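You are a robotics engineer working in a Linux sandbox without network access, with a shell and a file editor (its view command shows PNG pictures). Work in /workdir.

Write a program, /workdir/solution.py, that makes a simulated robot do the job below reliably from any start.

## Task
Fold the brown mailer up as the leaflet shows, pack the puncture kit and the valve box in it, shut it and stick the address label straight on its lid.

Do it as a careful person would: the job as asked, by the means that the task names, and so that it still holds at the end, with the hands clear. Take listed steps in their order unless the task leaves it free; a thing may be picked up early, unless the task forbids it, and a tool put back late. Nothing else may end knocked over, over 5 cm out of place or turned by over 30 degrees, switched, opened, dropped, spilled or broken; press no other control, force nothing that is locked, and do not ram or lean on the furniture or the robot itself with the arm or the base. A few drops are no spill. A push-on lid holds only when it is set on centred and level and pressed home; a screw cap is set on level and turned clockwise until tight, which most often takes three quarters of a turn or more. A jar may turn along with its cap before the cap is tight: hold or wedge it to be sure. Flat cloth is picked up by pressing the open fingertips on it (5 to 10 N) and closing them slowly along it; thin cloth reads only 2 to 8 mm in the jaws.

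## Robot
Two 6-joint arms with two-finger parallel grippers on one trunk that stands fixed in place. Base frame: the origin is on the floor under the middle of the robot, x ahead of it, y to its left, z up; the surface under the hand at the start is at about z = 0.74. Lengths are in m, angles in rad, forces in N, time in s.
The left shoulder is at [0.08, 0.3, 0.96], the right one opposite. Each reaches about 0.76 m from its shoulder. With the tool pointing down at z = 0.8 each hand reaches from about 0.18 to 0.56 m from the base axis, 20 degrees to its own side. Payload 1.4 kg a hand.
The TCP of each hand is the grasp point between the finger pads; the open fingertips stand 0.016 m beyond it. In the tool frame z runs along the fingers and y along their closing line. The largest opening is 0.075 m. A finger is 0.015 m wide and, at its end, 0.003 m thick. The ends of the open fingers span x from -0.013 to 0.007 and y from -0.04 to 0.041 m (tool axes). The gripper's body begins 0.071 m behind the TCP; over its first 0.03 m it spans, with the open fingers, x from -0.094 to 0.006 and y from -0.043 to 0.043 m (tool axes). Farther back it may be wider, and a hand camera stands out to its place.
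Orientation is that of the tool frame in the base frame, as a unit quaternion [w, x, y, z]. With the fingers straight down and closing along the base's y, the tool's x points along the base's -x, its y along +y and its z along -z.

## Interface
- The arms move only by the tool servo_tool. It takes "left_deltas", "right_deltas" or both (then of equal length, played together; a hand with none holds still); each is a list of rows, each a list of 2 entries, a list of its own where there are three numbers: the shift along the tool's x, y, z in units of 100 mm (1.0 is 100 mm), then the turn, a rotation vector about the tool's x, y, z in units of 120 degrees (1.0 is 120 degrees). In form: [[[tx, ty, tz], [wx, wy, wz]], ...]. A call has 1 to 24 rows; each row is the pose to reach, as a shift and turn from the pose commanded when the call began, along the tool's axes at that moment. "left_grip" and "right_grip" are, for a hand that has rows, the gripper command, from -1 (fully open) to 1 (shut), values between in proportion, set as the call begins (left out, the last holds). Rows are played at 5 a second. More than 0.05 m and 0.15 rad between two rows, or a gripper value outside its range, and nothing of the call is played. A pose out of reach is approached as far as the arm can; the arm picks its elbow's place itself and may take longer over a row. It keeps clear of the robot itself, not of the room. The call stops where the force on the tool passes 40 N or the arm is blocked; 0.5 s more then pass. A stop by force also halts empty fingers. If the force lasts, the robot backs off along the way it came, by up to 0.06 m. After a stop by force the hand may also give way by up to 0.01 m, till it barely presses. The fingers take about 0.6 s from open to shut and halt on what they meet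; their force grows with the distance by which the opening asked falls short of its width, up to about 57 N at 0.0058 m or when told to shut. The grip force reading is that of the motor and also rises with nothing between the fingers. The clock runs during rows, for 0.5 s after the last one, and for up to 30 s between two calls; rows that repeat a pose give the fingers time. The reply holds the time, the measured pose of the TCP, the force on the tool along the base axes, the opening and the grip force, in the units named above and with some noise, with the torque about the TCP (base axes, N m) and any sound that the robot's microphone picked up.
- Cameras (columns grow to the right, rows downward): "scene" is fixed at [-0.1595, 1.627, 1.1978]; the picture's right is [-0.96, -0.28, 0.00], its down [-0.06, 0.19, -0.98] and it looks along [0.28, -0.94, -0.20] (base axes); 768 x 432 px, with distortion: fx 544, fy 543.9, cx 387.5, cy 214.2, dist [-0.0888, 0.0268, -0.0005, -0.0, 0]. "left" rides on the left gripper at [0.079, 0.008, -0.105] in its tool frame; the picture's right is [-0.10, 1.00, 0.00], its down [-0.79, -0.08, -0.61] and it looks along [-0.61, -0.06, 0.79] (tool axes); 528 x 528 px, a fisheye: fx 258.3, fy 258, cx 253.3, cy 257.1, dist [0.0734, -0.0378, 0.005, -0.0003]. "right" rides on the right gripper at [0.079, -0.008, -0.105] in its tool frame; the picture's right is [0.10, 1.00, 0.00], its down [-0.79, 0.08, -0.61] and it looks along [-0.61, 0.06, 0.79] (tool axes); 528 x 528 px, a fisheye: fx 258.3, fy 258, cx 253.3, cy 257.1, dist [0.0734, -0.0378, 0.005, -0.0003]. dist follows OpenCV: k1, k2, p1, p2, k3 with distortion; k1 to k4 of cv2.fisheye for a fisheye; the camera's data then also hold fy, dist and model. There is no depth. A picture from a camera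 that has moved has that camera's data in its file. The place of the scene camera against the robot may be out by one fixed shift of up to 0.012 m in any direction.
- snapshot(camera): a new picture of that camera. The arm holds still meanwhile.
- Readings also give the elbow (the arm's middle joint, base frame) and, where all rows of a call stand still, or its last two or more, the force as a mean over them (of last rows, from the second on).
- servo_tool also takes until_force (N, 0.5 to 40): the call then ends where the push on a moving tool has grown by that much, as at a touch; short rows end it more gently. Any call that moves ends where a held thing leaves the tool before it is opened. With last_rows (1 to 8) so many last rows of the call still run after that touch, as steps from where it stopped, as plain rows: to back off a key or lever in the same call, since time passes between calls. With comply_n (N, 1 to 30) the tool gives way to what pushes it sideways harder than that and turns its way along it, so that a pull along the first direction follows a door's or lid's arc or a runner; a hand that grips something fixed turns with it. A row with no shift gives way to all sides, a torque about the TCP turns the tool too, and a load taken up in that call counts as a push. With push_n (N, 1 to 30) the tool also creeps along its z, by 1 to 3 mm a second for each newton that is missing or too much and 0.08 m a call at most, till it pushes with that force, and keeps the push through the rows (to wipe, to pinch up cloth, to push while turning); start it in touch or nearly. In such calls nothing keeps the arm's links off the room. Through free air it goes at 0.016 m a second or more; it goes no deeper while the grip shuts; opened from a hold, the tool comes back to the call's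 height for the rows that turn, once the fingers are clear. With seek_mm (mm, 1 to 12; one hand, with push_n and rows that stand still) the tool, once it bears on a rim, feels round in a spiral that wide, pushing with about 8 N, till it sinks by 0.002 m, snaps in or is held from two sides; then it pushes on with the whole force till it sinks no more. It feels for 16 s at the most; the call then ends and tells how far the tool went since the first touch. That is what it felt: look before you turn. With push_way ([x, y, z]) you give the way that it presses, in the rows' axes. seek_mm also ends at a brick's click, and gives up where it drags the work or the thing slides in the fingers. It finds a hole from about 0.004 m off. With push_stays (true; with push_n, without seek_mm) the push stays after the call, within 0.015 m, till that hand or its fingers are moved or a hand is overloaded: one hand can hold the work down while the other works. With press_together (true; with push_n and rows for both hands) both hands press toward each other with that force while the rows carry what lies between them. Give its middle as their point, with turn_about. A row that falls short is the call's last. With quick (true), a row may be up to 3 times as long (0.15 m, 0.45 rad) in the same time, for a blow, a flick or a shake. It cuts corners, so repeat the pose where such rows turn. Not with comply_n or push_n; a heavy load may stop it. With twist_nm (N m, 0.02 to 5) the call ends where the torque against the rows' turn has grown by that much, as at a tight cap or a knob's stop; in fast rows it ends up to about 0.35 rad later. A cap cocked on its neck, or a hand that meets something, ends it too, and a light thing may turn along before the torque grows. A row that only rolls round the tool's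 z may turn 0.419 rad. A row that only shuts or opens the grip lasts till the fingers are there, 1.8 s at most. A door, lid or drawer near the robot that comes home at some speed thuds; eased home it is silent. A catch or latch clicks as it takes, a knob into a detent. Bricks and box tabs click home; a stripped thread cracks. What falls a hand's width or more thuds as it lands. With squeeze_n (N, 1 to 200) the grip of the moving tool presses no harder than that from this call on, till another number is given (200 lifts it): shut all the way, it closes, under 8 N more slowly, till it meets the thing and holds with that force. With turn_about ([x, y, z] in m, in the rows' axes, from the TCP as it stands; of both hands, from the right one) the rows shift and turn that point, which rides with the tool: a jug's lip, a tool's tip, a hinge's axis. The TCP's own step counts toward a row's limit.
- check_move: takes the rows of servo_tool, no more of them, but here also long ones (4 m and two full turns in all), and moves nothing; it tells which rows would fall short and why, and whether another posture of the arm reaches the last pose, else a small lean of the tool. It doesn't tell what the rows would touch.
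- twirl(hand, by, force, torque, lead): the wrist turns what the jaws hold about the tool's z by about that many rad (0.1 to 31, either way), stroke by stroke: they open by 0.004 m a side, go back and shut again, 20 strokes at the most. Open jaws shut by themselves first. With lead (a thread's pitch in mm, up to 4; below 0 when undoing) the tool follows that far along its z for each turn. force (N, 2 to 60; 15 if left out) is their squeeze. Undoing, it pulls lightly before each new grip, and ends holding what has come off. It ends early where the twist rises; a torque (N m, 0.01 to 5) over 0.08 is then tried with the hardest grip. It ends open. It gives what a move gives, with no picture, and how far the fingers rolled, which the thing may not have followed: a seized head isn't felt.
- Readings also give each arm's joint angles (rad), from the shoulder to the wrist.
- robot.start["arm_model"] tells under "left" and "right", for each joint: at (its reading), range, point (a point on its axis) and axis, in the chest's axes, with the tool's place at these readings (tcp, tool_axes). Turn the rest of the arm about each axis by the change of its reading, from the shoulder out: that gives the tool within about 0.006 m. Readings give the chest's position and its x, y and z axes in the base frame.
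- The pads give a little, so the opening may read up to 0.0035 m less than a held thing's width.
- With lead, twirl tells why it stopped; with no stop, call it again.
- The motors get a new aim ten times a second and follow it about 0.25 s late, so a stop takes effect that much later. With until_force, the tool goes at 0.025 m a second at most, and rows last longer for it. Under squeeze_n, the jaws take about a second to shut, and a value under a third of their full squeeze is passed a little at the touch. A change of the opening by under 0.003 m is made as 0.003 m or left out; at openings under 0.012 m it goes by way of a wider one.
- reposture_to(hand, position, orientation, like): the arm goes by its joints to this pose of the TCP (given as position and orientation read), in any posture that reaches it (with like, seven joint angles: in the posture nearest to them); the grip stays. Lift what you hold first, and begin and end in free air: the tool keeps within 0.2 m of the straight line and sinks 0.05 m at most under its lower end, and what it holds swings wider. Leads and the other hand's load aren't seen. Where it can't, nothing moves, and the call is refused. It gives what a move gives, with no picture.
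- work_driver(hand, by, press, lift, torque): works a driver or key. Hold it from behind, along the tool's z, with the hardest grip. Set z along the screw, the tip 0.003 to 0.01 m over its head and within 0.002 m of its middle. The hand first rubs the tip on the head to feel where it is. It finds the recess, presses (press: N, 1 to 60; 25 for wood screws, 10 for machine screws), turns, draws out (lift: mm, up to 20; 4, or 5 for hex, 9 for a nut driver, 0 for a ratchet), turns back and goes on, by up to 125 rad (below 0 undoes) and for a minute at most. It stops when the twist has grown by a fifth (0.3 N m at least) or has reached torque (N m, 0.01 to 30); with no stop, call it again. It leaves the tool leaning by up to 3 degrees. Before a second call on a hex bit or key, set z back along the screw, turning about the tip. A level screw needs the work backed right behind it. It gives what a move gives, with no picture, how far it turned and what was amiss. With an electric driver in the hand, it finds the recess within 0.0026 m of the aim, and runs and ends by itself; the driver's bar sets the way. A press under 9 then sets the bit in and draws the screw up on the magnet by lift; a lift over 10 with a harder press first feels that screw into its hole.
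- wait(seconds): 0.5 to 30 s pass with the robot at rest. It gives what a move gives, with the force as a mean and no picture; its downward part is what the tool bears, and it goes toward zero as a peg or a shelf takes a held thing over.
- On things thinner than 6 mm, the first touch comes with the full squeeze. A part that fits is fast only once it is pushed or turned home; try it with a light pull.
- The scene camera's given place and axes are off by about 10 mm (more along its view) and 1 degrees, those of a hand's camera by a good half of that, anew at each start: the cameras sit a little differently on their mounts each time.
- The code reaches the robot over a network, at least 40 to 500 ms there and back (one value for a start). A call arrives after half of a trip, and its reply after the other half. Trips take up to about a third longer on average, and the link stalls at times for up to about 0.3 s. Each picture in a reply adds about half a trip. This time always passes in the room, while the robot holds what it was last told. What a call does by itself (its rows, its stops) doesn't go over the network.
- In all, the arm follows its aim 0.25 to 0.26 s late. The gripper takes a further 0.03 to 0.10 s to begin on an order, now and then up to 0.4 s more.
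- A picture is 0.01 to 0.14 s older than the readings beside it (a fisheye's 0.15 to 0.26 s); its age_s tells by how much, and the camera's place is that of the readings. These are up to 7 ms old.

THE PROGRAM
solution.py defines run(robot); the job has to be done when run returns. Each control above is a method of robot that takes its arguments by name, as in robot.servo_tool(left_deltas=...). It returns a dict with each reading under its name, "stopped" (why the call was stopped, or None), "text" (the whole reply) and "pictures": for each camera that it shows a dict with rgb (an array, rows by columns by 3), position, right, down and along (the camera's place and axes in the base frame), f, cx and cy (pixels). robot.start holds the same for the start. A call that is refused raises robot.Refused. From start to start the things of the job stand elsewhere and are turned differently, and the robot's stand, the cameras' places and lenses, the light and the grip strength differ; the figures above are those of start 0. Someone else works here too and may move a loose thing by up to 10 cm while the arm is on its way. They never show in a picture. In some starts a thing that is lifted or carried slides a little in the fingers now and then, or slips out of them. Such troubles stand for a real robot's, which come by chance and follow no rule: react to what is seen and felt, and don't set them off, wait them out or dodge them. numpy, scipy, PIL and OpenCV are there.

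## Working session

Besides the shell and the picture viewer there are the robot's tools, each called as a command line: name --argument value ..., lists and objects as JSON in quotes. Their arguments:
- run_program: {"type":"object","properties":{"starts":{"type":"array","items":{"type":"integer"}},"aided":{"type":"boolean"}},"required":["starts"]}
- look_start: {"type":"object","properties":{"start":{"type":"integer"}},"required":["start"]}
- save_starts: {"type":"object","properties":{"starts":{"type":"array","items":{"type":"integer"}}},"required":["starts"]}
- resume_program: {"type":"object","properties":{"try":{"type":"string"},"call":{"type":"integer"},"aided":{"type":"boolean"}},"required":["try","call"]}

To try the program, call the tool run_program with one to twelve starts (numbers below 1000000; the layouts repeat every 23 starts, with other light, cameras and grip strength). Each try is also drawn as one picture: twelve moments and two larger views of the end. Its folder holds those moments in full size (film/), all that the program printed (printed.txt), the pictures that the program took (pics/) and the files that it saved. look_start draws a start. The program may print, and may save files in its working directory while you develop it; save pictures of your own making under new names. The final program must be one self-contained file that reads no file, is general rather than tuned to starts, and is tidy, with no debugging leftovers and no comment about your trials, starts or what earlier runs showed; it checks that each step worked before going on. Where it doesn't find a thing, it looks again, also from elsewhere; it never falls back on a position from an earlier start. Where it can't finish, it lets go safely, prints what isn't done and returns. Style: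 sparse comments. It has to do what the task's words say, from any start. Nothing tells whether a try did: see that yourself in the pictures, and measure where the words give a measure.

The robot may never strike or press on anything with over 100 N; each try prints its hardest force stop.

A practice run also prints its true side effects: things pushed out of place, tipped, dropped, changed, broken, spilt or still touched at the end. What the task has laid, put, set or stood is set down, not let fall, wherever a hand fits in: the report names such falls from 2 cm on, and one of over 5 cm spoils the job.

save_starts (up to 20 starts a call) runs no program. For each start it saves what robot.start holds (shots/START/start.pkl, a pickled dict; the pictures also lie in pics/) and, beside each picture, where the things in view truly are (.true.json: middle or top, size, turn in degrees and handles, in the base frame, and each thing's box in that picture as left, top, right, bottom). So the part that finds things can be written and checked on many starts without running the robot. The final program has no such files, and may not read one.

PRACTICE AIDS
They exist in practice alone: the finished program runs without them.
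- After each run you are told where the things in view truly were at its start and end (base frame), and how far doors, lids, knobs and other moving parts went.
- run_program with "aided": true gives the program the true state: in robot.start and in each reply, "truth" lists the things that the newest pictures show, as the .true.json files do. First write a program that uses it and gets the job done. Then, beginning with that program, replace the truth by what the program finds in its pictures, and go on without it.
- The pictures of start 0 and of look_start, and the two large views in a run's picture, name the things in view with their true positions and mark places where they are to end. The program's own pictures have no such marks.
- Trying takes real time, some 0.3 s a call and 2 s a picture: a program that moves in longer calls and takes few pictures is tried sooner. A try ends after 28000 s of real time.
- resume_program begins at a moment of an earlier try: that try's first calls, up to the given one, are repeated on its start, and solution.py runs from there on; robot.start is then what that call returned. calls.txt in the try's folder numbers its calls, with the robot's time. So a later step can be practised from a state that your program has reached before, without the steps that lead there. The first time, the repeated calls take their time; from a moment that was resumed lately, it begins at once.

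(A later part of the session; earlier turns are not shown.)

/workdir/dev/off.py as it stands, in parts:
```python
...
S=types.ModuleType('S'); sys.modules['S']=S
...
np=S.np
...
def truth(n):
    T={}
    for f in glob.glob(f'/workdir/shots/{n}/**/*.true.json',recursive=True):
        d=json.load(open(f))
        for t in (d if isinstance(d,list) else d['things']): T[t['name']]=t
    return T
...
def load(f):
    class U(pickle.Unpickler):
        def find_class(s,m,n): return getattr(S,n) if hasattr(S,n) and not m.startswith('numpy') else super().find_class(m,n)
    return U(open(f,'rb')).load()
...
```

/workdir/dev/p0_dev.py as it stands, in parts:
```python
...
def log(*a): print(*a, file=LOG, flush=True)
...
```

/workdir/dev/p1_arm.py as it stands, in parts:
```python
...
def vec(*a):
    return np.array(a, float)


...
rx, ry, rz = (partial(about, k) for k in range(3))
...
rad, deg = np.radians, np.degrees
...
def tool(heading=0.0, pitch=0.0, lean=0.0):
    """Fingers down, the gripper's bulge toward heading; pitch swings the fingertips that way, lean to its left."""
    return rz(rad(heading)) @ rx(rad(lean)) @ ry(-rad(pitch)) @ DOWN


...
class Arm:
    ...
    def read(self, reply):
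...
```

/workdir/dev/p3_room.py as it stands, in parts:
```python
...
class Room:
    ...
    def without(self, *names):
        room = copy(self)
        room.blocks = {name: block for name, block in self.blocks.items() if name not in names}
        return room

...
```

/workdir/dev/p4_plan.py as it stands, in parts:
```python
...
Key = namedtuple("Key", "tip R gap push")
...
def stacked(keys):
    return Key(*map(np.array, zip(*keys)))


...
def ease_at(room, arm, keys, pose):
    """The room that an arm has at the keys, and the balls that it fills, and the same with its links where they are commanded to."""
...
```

```bash
cd /workdir/dev; for s in 0 13 14 1; do echo "== $s"; grep -E "PLAN|try|sight|MARK|SNAG" /workdir/runs/079_start$s/log.txt | cut -c1-150 | tail -14; done
```

```text
== 0
MARK cal 31
    try [ 350.3   93.6 -104.6] lack 28.7
    try [375. 160. -45.] lack -5.9
PLAN aside puncture kit 53 (np.float64(-1.0339722987777844), (180, -15, 0))
PLAN Prise front 21.8 right [-1, -35, 20] seat 
MARK m1 49
    try [ 346.9   93.6 -104.6] lack 33.5
    try [375. 160. -45.] lack -5.2
PLAN aside puncture kit 53 (np.float64(-1.0339722987778759), (180, -15, 0))
PLAN Tilt back -17.5 left 0/40/30 0/40/30 0/40/30 0/40/30 seat [-54.  96.   7.] (-150, 40, 0)
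== 13
MARK m17 502
PLAN Seat top_l 26.4 left (180, -8, -10) seat 
MARK m18 516
    try [420.  85. -90.] lack 11.1
    try [405. 145. -90.] lack 25.0
    try [405.   55.  -82.5] lack 8.0
    try [ 405.   85. -105.] lack 8.3
    try [480. 100. -90.] lack 12.9
    try [420.  100.  -67.5] lack 21.9
    try [345.  85. -90.] lack 43.3
    try [420.  10. -90.] lack -8.5
PLAN Carry 30.0 [409.7 167.4 -87.5] [420.  10. -90.] 22 22
MARK m19 535
PLAN Pack puncture kit -16.4 right (0, 35, -12) seat 
== 14
MARK m15 419
PLAN Seat top_r 25.3 left (0, 8, 10) seat 
MARK m16 433
PLAN Roll inner_l 20.1 left [-1, -5, 30] seat [(0, -88), -1, 45]
MARK m17 481
PLAN Seat top_l 26.3 left (180, -8, -10) seat 
MARK m18 495
    try [420.  85. -90.] lack 36.7
    try [414.  157.7 -89.4] lack 42.8
    try [420.  25. -90.] lack 24.6
    try [ 420.  115. -105.] lack -15.1
PLAN Carry 30.0 [414.  157.7 -89.4] [ 420.  115. -105.] 12 12
MARK m19 516
PLAN Pack puncture kit -34.8 right (180, 35, -12) seat 
== 1
    try [465.   55.  -67.5] lack 2.5
    try [315. 100. -90.] lack 14.4
    try [ 360.    10.  -112.5] lack 3.7
    try [405. 175. -90.] lack 2.8
    try [495.   40.  -82.5] lack 4.1
    try [375.  25. -60.] lack 3.6
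    try [420.   10.  -97.5] lack 2.4
    try [285.   25.  -97.5] lack 28.2
    try [ 405.    -5.  -127.5] lack 4.1
    try [ 420.   70. -105.] lack 4.5
    try [405.  55. -45.] lack 2.5
PLAN Carry 30.0 [ 412.3   40.2 -112.6] [420.  40. -90.] 10 10
MARK m17 426
PLAN Roll inner_r -15.9 right [1, -5, 30] seat [(0, -88), 1, -45]
```

```bash
cd /workdir/dev; cat > /workdir/tmp/t9.py <<'EOF'
exec(open('/workdir/dev/off.py').read())
S.log=lambda *a:None
for s in range(20):
    T=truth(s)
    out=[s]
    for n in ('puncture kit','valve box','address label'):
        if n in T: out.append((np.round(np.array(T[n]['centre'][:2])*1e3).astype(int).tolist(),round(T[n]['yaw'])))
    seen=set()
    for f in sorted(glob.glob(f'/workdir/runs/07[6-9]_start{s}/log.txt')):
        for l in open(f):
            if l.strip().startswith('sight'):
                v=np.array(l.split('[')[1].split(']')[0].split(),float)
                if np.hypot(*v[:2])>25: seen.add((l.split()[1],int(v[0]),int(v[1]),int(v[2])))
    print(*out,seen)
EOF
python3 /workdir/tmp/t9.py; sed -n 1,130p p1_arm.py
```

```text
0 ([233, 359], 91) ([433, 349], -11) ([428, -119], -107) set()
1 ([219, 388], 50) ([376, 340], 1) ([356, -282], -78) {('valve', -7, -97, 3)}
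2 ([391, 404], -130) ([532, 401], -53) ([329, -149], -68) {('puncture', -17, 77, 0)}
3 ([244, 245], 178) ([474, 223], -49) ([249, -425], -81) set()
4 ([251, 323], 49) ([397, 271], -140) ([462, -260], -76) set()
5 ([268, 280], 99) ([468, 365], 43) ([409, -286], -63) set()
6 ([359, 399], -168) ([493, 376], 126) ([512, -208], -69) set()
7 ([360, 245], 126) ([373, 358], 16) ([298, -217], -65) set()
8 ([308, 434], -42) ([320, 325], -172) ([325, -232], -127) set()
9 ([398, 388], -67) ([608, 394], 19) ([525, -194], -80) set()
10 ([270, 328], -108) ([441, 347], 3) ([356, -334], -101) set()
11 ([521, 362], -148) ([385, 418], -23) ([335, -277], -100) set()
12 ([377, 338], -10) ([422, 185], 121) ([369, -426], -92) set()
13 ([247, 293], 168) ([396, 380], 95) ([316, -325], -114) set()
14 ([262, 457], -169) ([319, 336], 156) ([370, -273], -68) set()
15 ([387, 247], -8) ([505, 301], 96) ([325, -212], -91) set()
16 ([288, 214], -99) ([390, 232], 23) ([511, -396], -62) set()
17 ([240, 413], -143) ([381, 346], 74) ([271, -234], -117) set()
18 ([329, 413], 132) ([477, 404], -118) ([432, -251], -115) set()
19 ([224, 216], 170) ([263, 340], -77) ([317, -369], -106) set()
"""Fold the mailer, pack it, shut it and label it."""
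import re
from collections import Counter, namedtuple
from contextlib import suppress
from copy import copy
from functools import cached_property, partial
from heapq import heappop, heappush
from itertools import product

import cv2
import numpy as np
from scipy.ndimage import map_coordinates
from scipy.optimize import minimize
from scipy.sparse import coo_matrix
from scipy.sparse.csgraph import dijkstra
from scipy.spatial.transform import Rotation

MM = 1e-3
TABLE = 0.74
HANDS = ("left", "right")
UP = np.array([0.0, 0.0, 1.0])
DOWN = np.diag([-1.0, 1.0, -1.0])
SLACK = np.zeros((2, 3))


class Snag(Exception):
    """A move didn't go as planned."""


class Moved(Snag):
    """A thing is no longer where the plan had it."""


class Missing(Snag):
    """A thing has to be looked for."""


class GiveUp(Exception):
    """The job can't be finished."""


def vec(*a):
    return np.array(a, float)


def norm(v):
    return np.linalg.norm(v, axis=-1)


def unit(v):
    return v / np.maximum(norm(v), 1e-12)[..., None]


def about(k, angle):
    """Rotation matrices about axis k, for one angle or an array of them."""
    i, j = (k + 1) % 3, (k + 2) % 3
    R = np.zeros(np.shape(angle) + (3, 3))
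    R[..., k, k] = 1
    R[..., i, i] = R[..., j, j] = np.cos(angle)
    R[..., j, i] = np.sin(angle)
    R[..., i, j] = -R[..., j, i]
    return R


rx, ry, rz = (partial(about, k) for k in range(3))


def apply(R, v):
    return (R @ v[..., None])[..., 0]


def rot(w):
    return cv2.Rodrigues(np.asarray(w, float))[0]


def rotvec(R):
    return Rotation.from_matrix(R).as_rotvec()


rad, deg = np.radians, np.degrees


def polar(angle):
    return vec(np.cos(rad(angle)), np.sin(rad(angle)))


def wrench(force, at=(0, 0, 0)):
    """A force, and its torque about the point from which at is measured."""
    return np.array([force, np.cross(at, force)], float)


def tool(heading=0.0, pitch=0.0, lean=0.0):
    """Fingers down, the gripper's bulge toward heading; pitch swings the fingertips that way, lean to its left."""
    return rz(rad(heading)) @ rx(rad(lean)) @ ry(-rad(pitch)) @ DOWN


# ---------------------------------------------------------------- arms

UPPER, FORE, BEND, WRIST = 0.264, 0.25224, 0.24017, 0.0739
TIP = vec(0, 0, 0.016)
HAND = vec(0.044, 0, 0.1666) + TIP
LOW = vec(-2.58, -1.535, 0.035, -1.535, 0.035, -2.059)
HIGH = vec(3.02, 2.059, 3.054, 1.535, 3.106, 2.059)
STIFFNESS = vec(80, 80, 80, 14, 20, 10)
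# The give beyond the motors, which the readings don't show.
FLEX = vec(1.3, 1.3, 2, 13, 15, 10) * 1e-3
FRICTION = vec(4.2, 12, 10, 6.5, 5.5, 6) * 1e-3
# Per arm: joint offsets, sag, backlash, camera shift, camera turn.
CAL_MEAN = np.r_[np.zeros(6), FLEX, 3e-3, 1e-3, 1e-3, 3e-3, 2e-3, 7e-3, np.zeros(6)]
CAL_SD = np.r_[[0.03] * 6, 1e-5, 1e-3, 2e-3, 8e-3, 0.01, 6e-3, [2e-3] * 5, 3e-3, [3.5e-3] * 3, [7e-3] * 3]


def foot(side):
    return vec(0.06, 0.3 * side, 0.96)


def chain(side, q):
    """A point on each joint's axis, the axes, and the tool's orientation; side is 1 (left) or -1 (right)."""
    Z = rz(-side * q[..., 0])
    shoulder = foot(side) + 0.02 * Z[..., 0]
    elbow = shoulder + UPPER * (Z @ ry(q[..., 1]))[..., 2]
    knuckle = elbow + FORE * (Z @ ry(q[..., 1] + q[..., 2] - BEND))[..., 2]
    A = Z @ ry(q[..., 1] + q[..., 2] + q[..., 3])
    wrist = knuckle + WRIST * A[..., 2]
    R = A @ rx(-side * (q[..., 4] - np.pi / 2)) @ rz(-side * q[..., 5])
    points = np.stack([shoulder - 0.02 * Z[..., 0], shoulder, elbow, knuckle, wrist, wrist], -2)
    return points, np.stack([-side * Z[..., 2], Z[..., 1], Z[..., 1], Z[..., 1], -side * A[..., 0], -side * R[..., 2]], -2), R


def forward(side, q):
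```

```bash
cd /workdir/dev; cat > /workdir/tmp/t10.py <<'EOF'
exec(open('/workdir/dev/off.py').read())
S.log=lambda *a:None
from itertools import product
J=load(f'/workdir/runs/079_start13/m19.pkl')[1]; S.J,S.B,S.E=J,J.body,J.eyes
room=J.room.without(*list(J.room.blocks))
def ease(x,y,yaw,ways,arm):
    ks=[]
    for flip,pitch,along,lean,skew in ways:
        R=S.rz(S.rad(yaw+flip))
        for lift in (0,0.019,0.05):
            ks.append(S.Key(S.vec(x,y,0.008+lift)+R@S.vec(along,0,6*np.sin(S.rad(abs(pitch)))-6)*1e-3,R@S.tool(skew,pitch,lean),0.075,S.SLACK))
    k=S.stacked(ks)
    e=S.ease_at(room,arm,k,S.vec(0,0,0))[0].reshape(-1,3).min(1)
    return e.max()*1e3,ways[e.argmax()]
sets={'now':list(product((0,180),(-15,0,15,30),(0,-12),[0],[0])),
'along':list(product((0,180),(-30,-15,0,15,30),(24,12,0,-12,-24),[0],[0])),
'lean':list(product((0,180),(-30,-15,0,15,30),(12,0,-12),[-8,0,8],[0])),
'skew':list(product((0,180),(-30,-15,0,15,30),(12,0,-12),[0],[-18,0,18])),
}
for name,ways in sets.items():
    print(name)
    for x in (0.17,0.19,0.21,0.23,0.25):
        print(x,' | '.join(' '.join('%4d'%max(ease(x,y,yaw,ways,a)[0] for a in J.body.arms) for yaw in range(0,180,30)) for y in (0.2,0.3,0.4,0.5)))
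EOF
python3 /workdir/tmp/t10.py; sed -n '/^class Side/,/^class Prise/p' p5_steps.py
```

```text
now
0.17  -32  -38  -40  -40  -40  -38 |  -40  -40  -40  -40  -40  -40 |  -40  -41  -41  -34  -37  -37 |   15    7  -11  -13   -2    5
0.19  -23  -31  -31  -37  -31  -31 |  -39  -40  -31  -37  -31  -35 |  -40  -40  -31  -34  -28  -27 |   30    7   -9    2   16   11
0.21  -17  -27  -12  -27  -12  -14 |  -31  -31  -12  -27  -12  -31 |  -37  -31  -12  -26   -8  -21 |   34    9    2   19   31   23
0.23   -7  -11    7   -7    7    5 |  -18  -11    7   -7    7  -11 |  -18  -11    7   -7   11  -10 |   38   17   17   38   42   42
0.25    1    8   27   12   27    8 |    1    8   27   12   27    8 |    1    8   27   12   31    8 |   40   30   35   46   44   47
along
0.17  -10  -11  -28  -40  -28  -11 |  -10  -11  -28  -40  -28  -11 |  -10  -11  -15  -21  -28  -11 |   37   34   10   -8    6   13
0.19    8    6   -8  -37   -8    6 |    8    6   -8  -37   -8    6 |    8    6    2   -8   -8    6 |   37   34   26   11   21   27
0.21   28   26   11  -27   11   26 |   28   26   11  -27   11   26 |   28   26   21   -3   11   26 |   39   34   31   31   35   39
0.23   37   37   31   -7   31   36 |   37   37   31   -7   31   37 |   37   36   37   11   31   37 |   40   35   35   39   44   46
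0.25   37   37   39   12   39   37 |   37   37   39   12   39   37 |   37   37   39   27   39   37 |   40   35   35   51   46   48
lean
0.17  -20  -11  -29  -37  -29  -11 |  -20  -11  -29  -37  -29  -11 |  -20  -11   -6  -21  -29  -11 |   30   23   32   33   34   28
0.19   -2    7  -11  -36  -11    7 |   -2    7  -11  -36  -11    7 |   -2    7   -1  -19  -11    7 |   41   34   32   33   42   28
0.21   16   27    8  -16    8   27 |   16   27    8  -16    8   27 |   16   27   14   -9    8   27 |   44   34   32   39   41   37
0.23   35   35   28    3   28   35 |   35   35   28    3   28   35 |   35   35   31    9   28   35 |   47   36   36   48   44   45
0.25   37   37   45   23   42   37 |   37   37   45   23   45   37 |   37   37   42   28   45   37 |   48   35   37   49   47   50
skew
0.17  -20  -19  -23  -37  -23  -19 |  -20  -19  -23  -37  -23  -19 |  -20  -19  -18  -21  -23  -19 |   33   35   12   -5    8   16
0.19   -2    0   -5  -32   -5    0 |   -2    0   -5  -32   -5    0 |   -2    0   -3   -7   -5    0 |   37   37   31   14   22   33
0.21   16   18   13  -12   13   18 |   16   18   13  -12   13   18 |   16   18   14    1   13   18 |   45   36   32   33   37   41
0.23   36   37   32    7   32   37 |   36   37   32    7   32   37 |   36   37   32   18   32   37 |   47   38   37   46   44   46
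0.25   37   37   37   27   37   37 |   37   37   37   27   37   37 |   37   37   37   36   37   37 |   48   38   41   49   47   49
class Side:
    """Poses for work at one side of the mailer: the jaws close along u, which runs outward; lengths in mm."""

    def __init__(self, out, flip, along, pitch):
        self.turn, self.flip, self.along, self.pitch = rz(rad(out)), flip, along, pitch

    def key(self, u, z, lean, gap=0, push=(0, 0), finger=1):
        """The end of the outer finger (or, with -1, the inner) at (u, z), the hand leaning outward."""
        R = self.turn @ tool(90 * self.flip, self.pitch, lean * self.flip)
        corner = R @ vec(6 * np.sign(self.pitch), -finger * self.flip * gap / 2, 0) * MM
        tip = self.turn @ vec(u, self.along, z) * MM - corner
        return Key(tip, R, gap * MM, wrench(self.turn @ vec(push[0], 0, push[1]), corner))


def sides(out, alongs, pitches=(-20, -10, 0, 10, 20, 30)):
    return [Side(out, *way) for way in product((1, -1), alongs, pitches)]


def slack(key):
    return key._replace(push=SLACK)


def with_parts(name):
    return [part for part in NAMES if MOVES_WITH[INDEX[part], INDEX[name]]]


class Press(Hold):
    """A fingertip presses on the card."""

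    def __init__(self, states, points, force, height=CARD, tilts=TILTS):
        ways = [stylus((*point, height), R, -force * UP) for point in points for R in tilts]
        keys = pick(stacked(ways), (slice(None), None))
        room = 2 * from_card(hand_balls(*keys[:3]), states, skip=3)[:, 0] - MM
        self.offer(ways, keys, states, np.minimum(room, 0.028 - 0.025 * (1 + keys.R[:, 0, 2, 2])), len(ways))

    def take(self, job, arm, seat):
        job.approach(arm, slack(seat)._replace(tip=seat.tip + 10 * MM * UP))
        job.follow(arm, [slack(seat), seat], 0.02)
        job.eyes.moved()

    def release(self, job, arm, seat):
        job.leave(arm, -0.03 * arm.aim[1][:, 2])


class Pinch(Hold):
    """A standing panel is pinched from above; if a wall is named, that is then brought to the angle."""

    def __init__(self, states, name, points, force=0, wall=None, angle=89, squeeze=22):
        self.name, self.wall, self.angle, self.force, self.squeeze = name, wall, angle, force, squeeze
        self.after = {wall: np.clip(angle, -2, 89)} if wall else {}
        ways, state = list(product(points, (1, -1), (-55, -45, -30, -15, 0, 15, 30, 45, 55))), states[0]
        upright = self.stood(state, angle)
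        keys = stacked([stacked([self.at(way, state, 40, 36), self.at(way, state, 0, 36), self.at(way, upright, press=force)]) for way in ways])
        centres = hand_balls(*keys[:3])
        room = np.minimum(from_card(centres[:, :2], [state], [name], skip=3).min(1), from_card(centres[:, 2], states[1:] + [upright], [name], skip=3))
        self.offer(ways, keys, [state, state, upright], 2 * room - 1e-4 * np.abs([way[2] for way in ways]), len(ways))

    def stood(self, state, angle):
        return bent(state, **{self.wall: angle}) if self.wall else state

    def at(self, way, state, off=0, gap=CARD, press=0, lift=0):
        (x, y), flip, pitch = way
        shape, along = local_shape(state), rz(rad(pitch)) @ vec(0, -np.sign(y), 0)
        R = shape.R[INDEX[self.name]] @ np.array([np.cross(flip * UP, along), flip * UP, along]).T
        return Key(shape.at(self.name, x, y + off * np.sign(y)) + (lift * MM - TABLE) * UP, R, gap * MM, wrench(-press * UP))

    def grip(self, job, arm, way):
        job.approach(arm, self.at(way, job.state, 40, 36))
        job.follow(arm, [self.at(way, job.state, 0, 36)], 0.04)
        job.body.settle(arm)
        job.squeeze(arm, self.squeeze)
        job.eyes.moved(3 * MM, 3)

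    def take(self, job, arm, way):
        self.grip(job, arm, way)
        if self.wall:
            angles = np.linspace(job.eyes.angle(self.wall), self.angle, 3)
            job.follow(arm, [self.at(way, self.stood(job.state, angle), press=3) for angle in angles], 0.03, 1)
            job.eyes.expect(3, **{self.wall: self.angle})
        else:
            job.follow(arm, [self.at(way, job.state, press=self.force)], 0.03, 1)

    def release(self, job, arm, way):
        job.follow(arm, [self.at(way, job.state)], 0.03, 1)
        job.unclasp(arm, 40)
        job.follow(arm, [self.at(way, job.state, 45, 40)], 0.05)
        job.eyes.expect(**{self.wall or self.name: None})
        job.eyes.moved(2 * MM, 1)

    def do(self, job, arm, way, seat):
        self.take(job, arm, way)
        job.dwell(2)
        self.release(job, arm, way)


def handle(states, force=0):
    return Pinch(states, "front", [(x, -88) for x in (-45, -25, 0, 25, 45)], force, "front")


def on_side_wall(states):
    return Press(states, list(product((-81, 81), (-35, 0, 35))), 14, TOP, TILTS[np.abs(TILTS[:, 0, 0]) < 0.5])


class Slide:
    """A fingertip of each hand bears on the flat card and takes it along a way."""
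    POINTS = {"base": [(x, y) for x in (-62, 62) for y in (-42, 42)], "back": [(-45, 90), (45, 90)],
              "lid": [(x, y) for x in (-50, 50) for y in (150, 212)],
              "outer_l": [(-115, -35), (-115, 35)], "outer_r": [(115, -35), (115, 35)]}
    LEANS = np.array([tool(*a) for a in product(range(-90, 91, 30), (-15, 0, 20, 35), (-25, 0, 25))])

    def __init__(self, room, state, poses):
        self.poses = poses
        flat = [name for name in self.POINTS if (np.abs(state[3:-1][MOVES_WITH[INDEX[name]][1:]]) < rad(10)).all()]
        points = vec(*[(*point, CARD) for name in flat for point in self.POINTS[name]])
        if state[2 + INDEX["lid"]] > rad(60):
            points = vec(*product((-68, 68), (-46, 46), [TOP]))
        some, found = poses[np.linspace(0, len(poses) - 1, 5).astype(int)], []
        for arm in room.body.arms:
            keys = self.keys(arm, points[:, None, None], self.LEANS[:, None], some)
            ease, _, centres = ease_at(room, arm, keys, some)
            ease = np.minimum(ease, 2 * room.on_table(centres[..., 0, :])).min(-1)
            ease = np.minimum(ease, 0.03) - 0.03 * (1 + self.LEANS[:, 2, 2])
            k = np.repeat(np.arange(len(points)), 12), np.argsort(-ease, 1)[:, :12].ravel()
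            card = 2 * from_card(hand_balls(keys.tip[k], keys.R[k], 0.0), [state], skip=3).min(-1) + 4 * MM
            found.append((points[k[0]], self.LEANS[k[1]], np.minimum(ease[k], card), centres[k]))
        left, right = found
        lever = norm(left[0][:, None] - right[0]) * MM
        score = np.minimum(np.minimum.outer(left[2], right[2]), (lever - 0.13) / 2)
        for j in np.argsort(-score.max(0)):
            score[:, j] = np.min([score[:, j]] + [apart(left[3][:, k], right[3][j, k]) for k in range(len(some))], 0)
        best = np.unravel_index(room.swayed(score).argmax(), score.shape)
        self.score, self.seats = score[best], [(hand[0][k], hand[1][k]) for hand, k in zip(found, best)]

    @staticmethod
    def keys(arm, point, lean, poses):
        """The hand keeps its bearing to the arm while the card turns under it."""
        reach = placed(Key(point * MM, DOWN, 0, 0), poses)[0] - foot(arm.side)
        return stylus(point, rz(np.arctan2(reach[..., 1], reach[..., 0]) - poses[..., 2]) @ lean, -9 * UP)

    def do(self, job):
        arms = job.body.arms
        # The hand that reaches farther across goes first.
        order = sorted(zip(arms, self.seats), key=lambda pair: pair[0].side * placed(self.keys(pair[0], *pair[1], job.state[:3]), job.state)[0][1])
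        job.park(order[1][0])
        for arm, seat in order:
            key = self.keys(arm, *seat, job.state[:3])
            job.approach(arm, slack(key)._replace(tip=key.tip + 10 * MM * UP))
        poses = self.poses + np.linspace(1, 0, len(self.poses))[:, None] * wrap(job.state[:3] - self.poses[0])
        tracks = {arm: placed(self.keys(arm, *seat, poses), poses) for arm, seat in zip(arms, self.seats)}

        def both(rows, lift, press, drag, speed):
            job.body.play({arm: [(tips[k] + lift * UP, R[k], wrench(drag * unit(np.gradient(tips, axis=0))[k] - press * UP)) for k in rows]
                           for arm, (tips, R) in tracks.items()}, speed)

        both([0], 0, 0, 0, 0.02)
        both([0], 0, 9, 0, 0.02)
        job.eyes.moved(8 * MM, 4, poses[-1])
        both(range(len(poses)), 0, 9, 4, 0.06)
        both([-1], 0, 0, 0, 0.03)
        both([-1], 0.02, 0, 0, 0.04)


class Carry:
    """The mailer is dragged along a way by its front wall."""

    def __init__(self, room, state, poses):
        self.poses, self.hold, self.score = poses, handle([state]), -np.inf
        some = poses[np.linspace(0, len(poses) - 1, 7).astype(int)]
        for arm in room.body.arms:
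            ease = np.min([self.hold.ease(room, arm, self.hold.keys, pose)[0].min(1) for pose in some], 0)
            ease = np.minimum(np.minimum(ease, self.hold.merit), 0.03) - 1e-4 * np.abs([way[0][0] for way in self.hold.ways])
            if ease.max() > self.score:
                self.score, self.arm, self.way = ease.max(), arm, self.hold.ways[ease.argmax()]

    def do(self, job):
        job.park(job.room.other(self.arm))
        self.hold.grip(job, self.arm, self.way)
        poses = self.poses + np.linspace(1, 0, len(self.poses))[:, None] * wrap(job.state[:3] - self.poses[0])
        key = self.hold.at(self.way, job.state, lift=5)
        job.eyes.moved(4 * MM, 3, poses[-1])
        job.body.play({self.arm: list(zip(*placed(key, poses)))}, 0.06)
        self.hold.release(job, self.arm, self.way)


class Prise(Step):
```

```bash
cd /workdir/dev; cat p6_survey.py; sed -n '130,381p' p1_arm.py
```

```text
# ---------------------------------------------------------------- finding things

CELL = 0.004
MAP = np.stack(np.meshgrid(np.arange(0.1, 0.9, CELL), np.arange(-0.68, 0.68, CELL), [0.0], indexing="ij"), -1)[:, :, 0]
BOXES = {"puncture kit": ((0.095, 0.05, 0.016), 1), "valve box": ((0.085, 0.045, 0.016), -1)}
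FEEDER = 0.075


def mosaic(views, images, z):
    """What the views' images show at the level z, cell by cell; masked where none does."""
    layers = []
    for view, image in zip(views, images):
        pixels = view.project(MAP + z * UP)
        layers.append(np.ma.array(view.sample(image, pixels), mask=~view.inside(pixels)))
    return np.ma.median(np.ma.stack(layers), 0)


def rectangle(width, depth, y=0.0):
    return vec((1, -1), (1, 1), (-1, 1), (-1, -1)) * (width / 2, depth / 2) + (0, y)


def stamp(outlines, yaw, size):
    """Outlines turned by yaw, as cells round the middle of a square."""
    cells = np.zeros((2 * size + 1,) * 2, np.uint8)
    for outline in outlines:
        cv2.fillConvexPoly(cells, np.int32(16 * ((outline @ rz(-yaw)[:2, :2])[:, ::-1] / CELL + size)), 1, shift=4)
    return cells


def search(image, inner, outer, yaws, allowed=True):
    """For each yaw, best first: by how much the image is higher inside the inner outlines than in the rest of the outer, and where."""
    size, found = int(norm(np.vstack(outer)).max() / CELL) + 1, []
    for yaw in rad(yaws):
        inside = stamp(inner, yaw, size)
        ring = stamp(outer, yaw, size) & (1 - inside)
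        score = cv2.filter2D(np.float32(image), -1, np.float32(inside / inside.sum() - ring / ring.sum()), borderType=cv2.BORDER_CONSTANT)
        k = np.unravel_index(np.where(allowed, score, -np.inf).argmax(), score.shape)
        found.append((score[k], np.r_[MAP[k][:2], yaw]))
    return sorted(found, key=lambda hit: -hit[0])


def blank_poses(views):
    """The likeliest poses of the flat blank."""
    wider = [outline + 0.03 * np.sign(outline - outline.mean(0)) for outline in OUTLINES]
    votes = [cv2.resize(view.votes, view.clear.shape) for view in views]
    poses = []
    for score, pose in search(mosaic(views, votes, TABLE).filled(0), OUTLINES, wider, np.arange(-180, 180, 5)):
        if all(travel(pose, other) > 0.06 for other in poses):
            log("  blank", score)  # DEV
            poses.append(pose)
    return poses[:4]


def box_colour(view, name):
    return np.clip(BOXES[name][1] * view.red, 0, 0.35)


def find_box(views, name, table):
    """The box from the view that shows it best; glare may leave no more of its colour than an outline."""
    size, best = BOXES[name][0], (0, None)
    for view in views:
        colour = box_colour(view, name)
        pixels = np.argwhere(colour > 0.12)[:, ::-1]
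        points = view.on_level(pixels, TABLE + size[2] / 2)
        keep = view.inside(pixels) & (table.distance(points) < 0.02)
        pixels, points, mask = pixels[keep], points[keep], np.zeros(colour.shape, np.uint8)
        mask[pixels[:, 1], pixels[:, 0]] = 1
        parts = cv2.connectedComponents(cv2.dilate(mask, np.ones((5, 5))))[1][pixels[:, 1], pixels[:, 0]]
        for part in np.flatnonzero(np.bincount(parts) > 40):
            centre, sides, angle = cv2.minAreaRect(np.float32(points[parts == part, :2]))
            if 0.7 * size[0] < max(sides) < 1.7 * size[0] and 0.6 * size[1] < min(sides) < 2 * size[1]:
                block = Block(*centre, rad(angle + 90 * (sides[1] > sides[0])), size)
                share = block.trace(view, colour, 0.05, (10, 6, 4, 3))
                merit = (share - 0.57) / norm(block.centre - view.p) ** 2
                if merit > best[0]:
                    best = merit, block
    log("  box", name, best[0])  # DEV
    return best[1]


def find_label(views, table):
    glow = mosaic(views, [view.glow - np.median(view.glow) for view in views], TABLE + FEEDER).filled(0)
    score, pose = search(glow, [rectangle(0.076, 0.114)], [rectangle(0.116, 0.114, 0.026)], np.arange(-165, -14, 5),
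                         table.distance(MAP + TABLE * UP) < 0.03)[0]
    log("  label", score)  # DEV
    return Block(*pose, (0.076, 0.114, 0), TABLE + FEEDER) if score > 0.45 else None


def label_on_lid(views, state):
    """The label's place (mm) and turn in the mailer's frame, if the views show it on the lid."""
    best = 0.5, None
    for view in views:
        label = Block(*state[:2] + Label.ACROSS * MM * polar(deg(state[2])), state[2], (0.076, 0.114, 0), TABLE + TOP * MM)
        share = label.trace(view, 1 - view.card, 0.3)
        inner = view.project(label.outline(0.008))
        log("  on lid", share, rz(-state[2])[:2, :2] @ (label.centre[:2] - state[:2]) / MM, deg(label.yaw - state[2]))  # DEV
        if share > best[0] and np.median(view.sample(view.card, inner)) < 0.4:
            best = share, np.r_[rz(-state[2])[:2, :2] @ (label.centre[:2] - state[:2]) / MM, label.yaw - state[2]]
    return best[1]


def biggest(cells):
    _, parts, stats, _ = cv2.connectedComponentsWithStats(np.uint8(cells), connectivity=4)
    return (parts == 1 + stats[1:, cv2.CC_STAT_AREA].argmax()) if len(stats) > 1 else parts > 0


def find_table(views, shape):
    """The table, and the leaflet that stands on it."""
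    apart_from = card_distance(shape, MAP + TABLE * UP)
    colour = [np.maximum(view.card / 4, np.abs(view.red) - 0.05) for view in views]
    grey = (mosaic(views, colour, TABLE).filled(1) < 0.04) & (MAP[..., 0] > 0.15)
    top = biggest(cv2.morphologyEx(np.uint8(grey), cv2.MORPH_OPEN, np.ones((9, 9))) | (apart_from < 0.012))
    points = MAP[top & grey]

    def bounds(yaw, points, share):
        return np.percentile((points @ rz(yaw))[:, :2], (share, 100 - share), 0)

    def block(yaw, low, high, height, floor):
        return Block(*rz(yaw)[:2, :2] @ (low + high) / 2, yaw, (*high - low, height), floor)

    yaw = min(rad(np.arange(-30, 31)), key=lambda yaw: np.diff(bounds(yaw, points, 0.5), axis=0).prod())
    table = block(yaw, *bounds(yaw, points, 0.5), 0, TABLE)
    hidden = biggest(cv2.morphologyEx(np.uint8(~top & (table.distance(MAP + TABLE * UP) < MM)), cv2.MORPH_OPEN, np.ones((17, 17))))
    if not hidden.any():
        return table, None
    points = MAP[hidden]

    def foot_at(yaw):
        depth = points @ rz(yaw)[:, 0]
        return points[depth < depth.min() + 0.025]

    yaw = max(rad(np.arange(-40, 41, 2)), key=lambda yaw: len(foot_at(yaw)))
    low, high = bounds(yaw, foot_at(yaw), 0)
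    return table, block(yaw, low, high + (0.15, 0), 0.28, TABLE)
def forward(side, q):
    """Fingertip pose for joint angles q."""
    points, _, R = chain(side, q)
    return points[..., 5, :] + R @ HAND, R


def inverse(side, tip, R):
    """Joint angles for a fingertip pose; the elbow is left straight where it is out of reach."""
    w = tip - R @ HAND - foot(side)
    heading = np.arctan2(w[..., 1], w[..., 0])
    B = rz(-heading) @ R
    c = np.arctan2(B[..., 0, 2], B[..., 2, 2]) % (2 * np.pi)
    C = ry(-c) @ B
    r, z = norm(w[..., :2]) - 0.02 - WRIST * np.sin(c), w[..., 2] - WRIST * np.cos(c)
    e = np.arccos(np.clip((r * r + z * z - UPPER ** 2 - FORE ** 2) / (2 * UPPER * FORE), -1, 1))
    a = np.arctan2(r, z) - np.arctan2(FORE * np.sin(e), UPPER + FORE * np.cos(e))
    return np.stack([-side * heading, a, e + BEND, c - a - e - BEND,
                     np.pi / 2 - side * np.arctan2(-C[..., 1, 2], C[..., 2, 2]),
                     -side * np.arctan2(-C[..., 0, 1], C[..., 0, 0])], -1)


def leeway(q):
    """How far the joints are from their stops and the elbow from straight, in rad."""
    return np.minimum(np.minimum(q - LOW, HIGH - q).min(-1), (q[..., 2] - BEND) / 4 - 0.02)


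def joint_axes(side, q):
    return chain(side, q)[:2]


def jacobian(side, q, point):
    points, axes = joint_axes(side, q)
    return np.cross(axes, point - points).T


def joint_loads(side, q, push):
    points, axes, R = chain(side, q)
    lever = (points[..., 5, :] + R @ HAND)[..., None, :] - points
    return (axes * (np.cross(lever, push[..., :1, :]) + push[..., 1:, :])).sum(-1)


def gravity_torque(side, q):
    points, axes = joint_axes(side, q)
    tip, R = forward(side, q)
    centres = [(points[k] + points[k + 1]) / 2 for k in (1, 2, 3)] + [points[4], tip + R @ vec(-0.044, 0, -0.126)]
    torque = np.zeros(6)
    for k, (mass, centre) in enumerate(zip((1.47, 0.98, 0.47, 0.4, 0.8), centres)):
        torque[:k + 2] += 9.81 * mass * np.cross(axes, centre - points)[:k + 2, 2]
    return torque


class Arm:
    def __init__(self, name, start):
        self.name, self.side = name, 1 if name == "left" else -1
        self.cal = CAL_MEAN.copy()
        self.way = np.zeros(6)
        self.bias = np.zeros(6)
        self.lead = np.zeros(6)
        self.push, self.load = SLACK, np.zeros(6)
        self.grip, self.adrift = -1.0, False
        # Points of what the hand carries, in its axes, and the pose at which it took that up.
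        self.cargo = self.taken = None
        model, picture = start["arm_model"][name], start["pictures"][name]
        R = Rotation.from_matrix(np.array(model["tool_axes"]).T).as_matrix()
        tip = np.array(model["tcp"]) + vec(0, 0, 0.96) + R @ TIP
        self.command = tip, R
        self.q = inverse(self.side, tip, R)
        self.aim = self.command
        view = View(picture)
        self.mount = R.T @ (view.p - tip), R.T @ view.R
        self.read(start)

    def read(self, reply):
        q = np.array(reply[self.name + "_joint angles"])[[0, 1, 3, 4, 5, 6]]
        tip, R = forward(self.side, q)
        tcp = tip - R @ TIP
        J = jacobian(self.side, q, tcp)
        q = q + J.T @ np.linalg.solve(J @ J.T + 0.02 * np.eye(3), np.array(reply[self.name + "_position"]) - tcp)
        step = q - self.q
        self.way = np.clip(self.way + np.where(np.abs(step) > 0.0015, step / 0.005, 0), -1, 1)
        self.q = q
        self.gap, self.squeeze = reply[self.name + "_finger_gap"], reply[self.name + "_grasp_force"]
        self.force = np.array(reply[self.name + "_force"])  # DEV

    def slack(self, q, way, cal=None):
        """True joint angles less those read."""
        cal = self.cal if cal is None else cal
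        return cal[:6] - cal[6:12] * gravity_torque(self.side, q) - cal[12:18] * way

    @property
    def pose(self):
        return forward(self.side, self.q + self.slack(self.q, self.way) - FLEX * self.load)

    @property
    def tip(self):
        return self.pose[0]

    def joints_for(self, tip, R):
        q = inverse(self.side, tip, R)
        if leeway(q) < -0.019:
            raise Snag(f"the {self.name} hand can't reach {np.round(tip, 3)}")
        return q - self.slack(q, 0)

    def commands(self, poses, pushes):
        """Commanded poses that make the soft, sticky joints follow the given true poses."""
        wanted = [self.joints_for(*self.aim)] + [self.joints_for(*pose) for pose in poses]
        out = []
        for k, (pose, push) in enumerate(zip(poses, pushes), 1):
            self.lead = np.clip(self.lead + (wanted[k] - wanted[k - 1]) / 0.001, -1, 1)
            self.load = joint_loads(self.side, wanted[k], push)
            q = wanted[k] + self.lead * (0.9 * FRICTION + self.cal[12:18]) + self.bias + self.load * (1 / STIFFNESS + FLEX)
            out.append(np.clip(q, LOW + 0.004, HIGH - 0.004))
        self.aim, self.push = poses[-1], pushes[-1]
        return [forward(self.side, q) for q in out]

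    def rows(self, commands):
        tip0, R0 = self.command
        tcp0 = tip0 - R0 @ TIP
        return [[list(R0.T @ (tip - R @ TIP - tcp0) / 0.1), list(rotvec(R0.T @ R) / rad(120))] for tip, R in commands]

    def relax(self):
        """Aim at where the hand is."""
        self.push, self.load, self.lead = SLACK, np.zeros(6), np.zeros(6)
        self.aim = self.pose

    def lose_command(self):
        """After a call that was cut short, the command lies about where the arm is."""
        self.command, self.adrift = forward(self.side, self.q), True

    def shortfall(self, way):
        """The further force along way that would bring the fingertip to its aim."""
        give = ((jacobian(self.side, self.q, self.aim[0]).T @ way) ** 2 / STIFFNESS).sum()
        return (self.aim[0] - self.tip) @ way / give

    def miss(self):
        """Joint angles still to go to the aim."""
        return self.joints_for(*self.aim) + self.cal[12:18] * self.way - self.q


def resample(tracks, speed, rest=1):
    """Equal-length tracks of (tip, R, push) waypoints, cut into rows that ease in and out."""
    spans = np.full(len(tracks[0]) - 1, 1e-3)
    for track in tracks:
        for k, (a, b) in enumerate(zip(track, track[1:])):
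            spans[k] = max(spans[k], norm(b[0] - a[0]) / (speed / 5), norm(rotvec(a[1].T @ b[1])) / min(speed + 0.03, 0.11),
                           norm(b[2] - a[2]) @ vec(0.4, 5))
    marks = np.r_[0, np.cumsum(spans)]
    ramp = min(speed / 0.03, marks[-1] ** 0.5)
    count = int(np.ceil(marks[-1] + ramp))
    pace = np.minimum(1, np.minimum(np.arange(count) + 1, count - np.arange(count)) / (ramp + 1))
    along = np.r_[np.cumsum(pace) / pace.sum() * marks[-1], [marks[-1]] * rest]
    out = []
    for track in tracks:
        rows = []
        for s in along:
            k = min(np.searchsorted(marks, s, side="right") - 1, len(spans) - 1)
            t, a, b = (s - marks[k]) / spans[k], track[k], track[k + 1]
            rows.append((a[0] + t * (b[0] - a[0]), a[1] @ rot(t * rotvec(a[1].T @ b[1])), a[2] + t * (b[2] - a[2])))
        out.append(rows)
    return out


class Body:
    """Both arms, moved in true fingertip poses."""

    def __init__(self, robot):
        self.robot = robot
        self.left, self.right = self.arms = [Arm(name, robot.start) for name in HANDS]
        self.reply, self.clicks = robot.start, 0

    def take(self, reply):
        for arm in self.arms:
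            arm.read(reply)
        self.reply = self.hear(reply)

    def hear(self, reply):
        self.clicks += reply.get("text", "").count("click")
        return reply

    def play(self, paths, speed=0.12, grips=None, rest=1, **options):
        """paths: arm -> waypoints (tip, R[, push]); a push is the wrench that the fingertip is to exert."""
        arms = list(paths)
        tracks = [[(*arm.aim, arm.push)] + [(w[0], w[1], w[2] if len(w) > 2 else SLACK) for w in paths[arm]]
                  for arm in arms]
        commands = {arm: arm.commands([r[:2] for r in rows], [r[2] for r in rows])
                    for arm, rows in zip(arms, resample(tracks, speed, rest))}
        for arm, grip in (grips or {}).items():
            arm.grip = float(np.clip(grip, -1, 1))
        return self.send(commands, **options)

    def send(self, commands, again=3, **options):
        count = len(next(iter(commands.values())))
        for part in np.array_split(np.arange(count), -(-count // 24)):
            call = dict(options)
            for arm, poses in commands.items():
                call[arm.name + "_deltas"] = arm.rows([poses[k] for k in part])
                call[arm.name + "_grip"] = arm.grip
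                arm.command = poses[part[-1]]
            try:
                self.take(self.robot.servo_tool(**call))
                stopped = self.reply["stopped"] or "out of reach" * ("out of reach" in self.reply["text"])
            except self.robot.Refused as refusal:
                stopped = f"refused: {refusal}"
            trace(self, list(commands))  # DEV
            row = re.search(r"row (\d+).*left the tool", stopped)
            if row and again and all(arm.cargo is None for arm in self.arms):
                return self.send(self.rejoin(commands, part[min(int(row[1]), len(part)) - 1]), again - 1, **options)
            if stopped:
                for arm in self.arms if self.reply["stopped"] else commands:
                    arm.lose_command()
                    arm.relax()
                raise Snag(stopped)

    def rejoin(self, commands, row):
        """A stop has reset both arms' commands: the rows that lead back to them and go on from the given one."""
        rest = [commands[arm][row:] if arm in commands else [arm.command] for arm in self.arms]
        for arm in self.arms:
            arm.lose_command()
        back = resample([[(*arm.command, SLACK), (*rows[0], SLACK)] for arm, rows in zip(self.arms, rest)], 0.06, 0)
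        count = max(map(len, rest))
        return {arm: [row[:2] for row in lead] + (rows * count)[:count] for arm, lead, rows in zip(self.arms, back, rest)}

    def resync(self, arm):
        """In free air: make the robot's commanded pose the one that is reckoned with here."""
        tip, R = arm.command = forward(arm.side, arm.q)
        with suppress(self.robot.Refused):
            self.take(self.robot.reposture_to(hand=arm.name, position=list(tip - R @ TIP), like=self.reply[arm.name + "_joint angles"],
                                              orientation=list(np.roll(Rotation.from_matrix(R).as_quat(), 1))))
        arm.aim, arm.bias, arm.adrift = arm.pose, np.zeros(6), False

    def settle(self, *arms, within=2.5 * MM, tries=2):
        """In free air: nudge each joint on through its friction till the fingertip is at its aim."""
        for _ in range(tries):
            commands = {}
            for arm in arms:
                if norm(arm.tip - arm.aim[0]) < within:
                    continue
                miss = arm.miss()
                moving = np.abs(miss) > 0.0012
                onward = moving & (np.sign(miss) == np.sign(arm.lead))
                arm.bias = np.clip(arm.bias + np.where(onward, 0.8, 0.4 * moving) * miss, -0.012, 0.012)
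                arm.lead = np.where(moving, np.sign(miss), arm.lead)
                commands[arm] = arm.commands([arm.aim], [arm.push]) * 2
            if not commands:
                break
            self.send(commands)

    def rebase(self, arm, cal):
        """A new calibration; the aim is renamed so that the arm stays put."""
        q = arm.joints_for(*arm.aim)
        arm.cal = cal
        arm.aim = forward(arm.side, q + arm.slack(q, 0))
```

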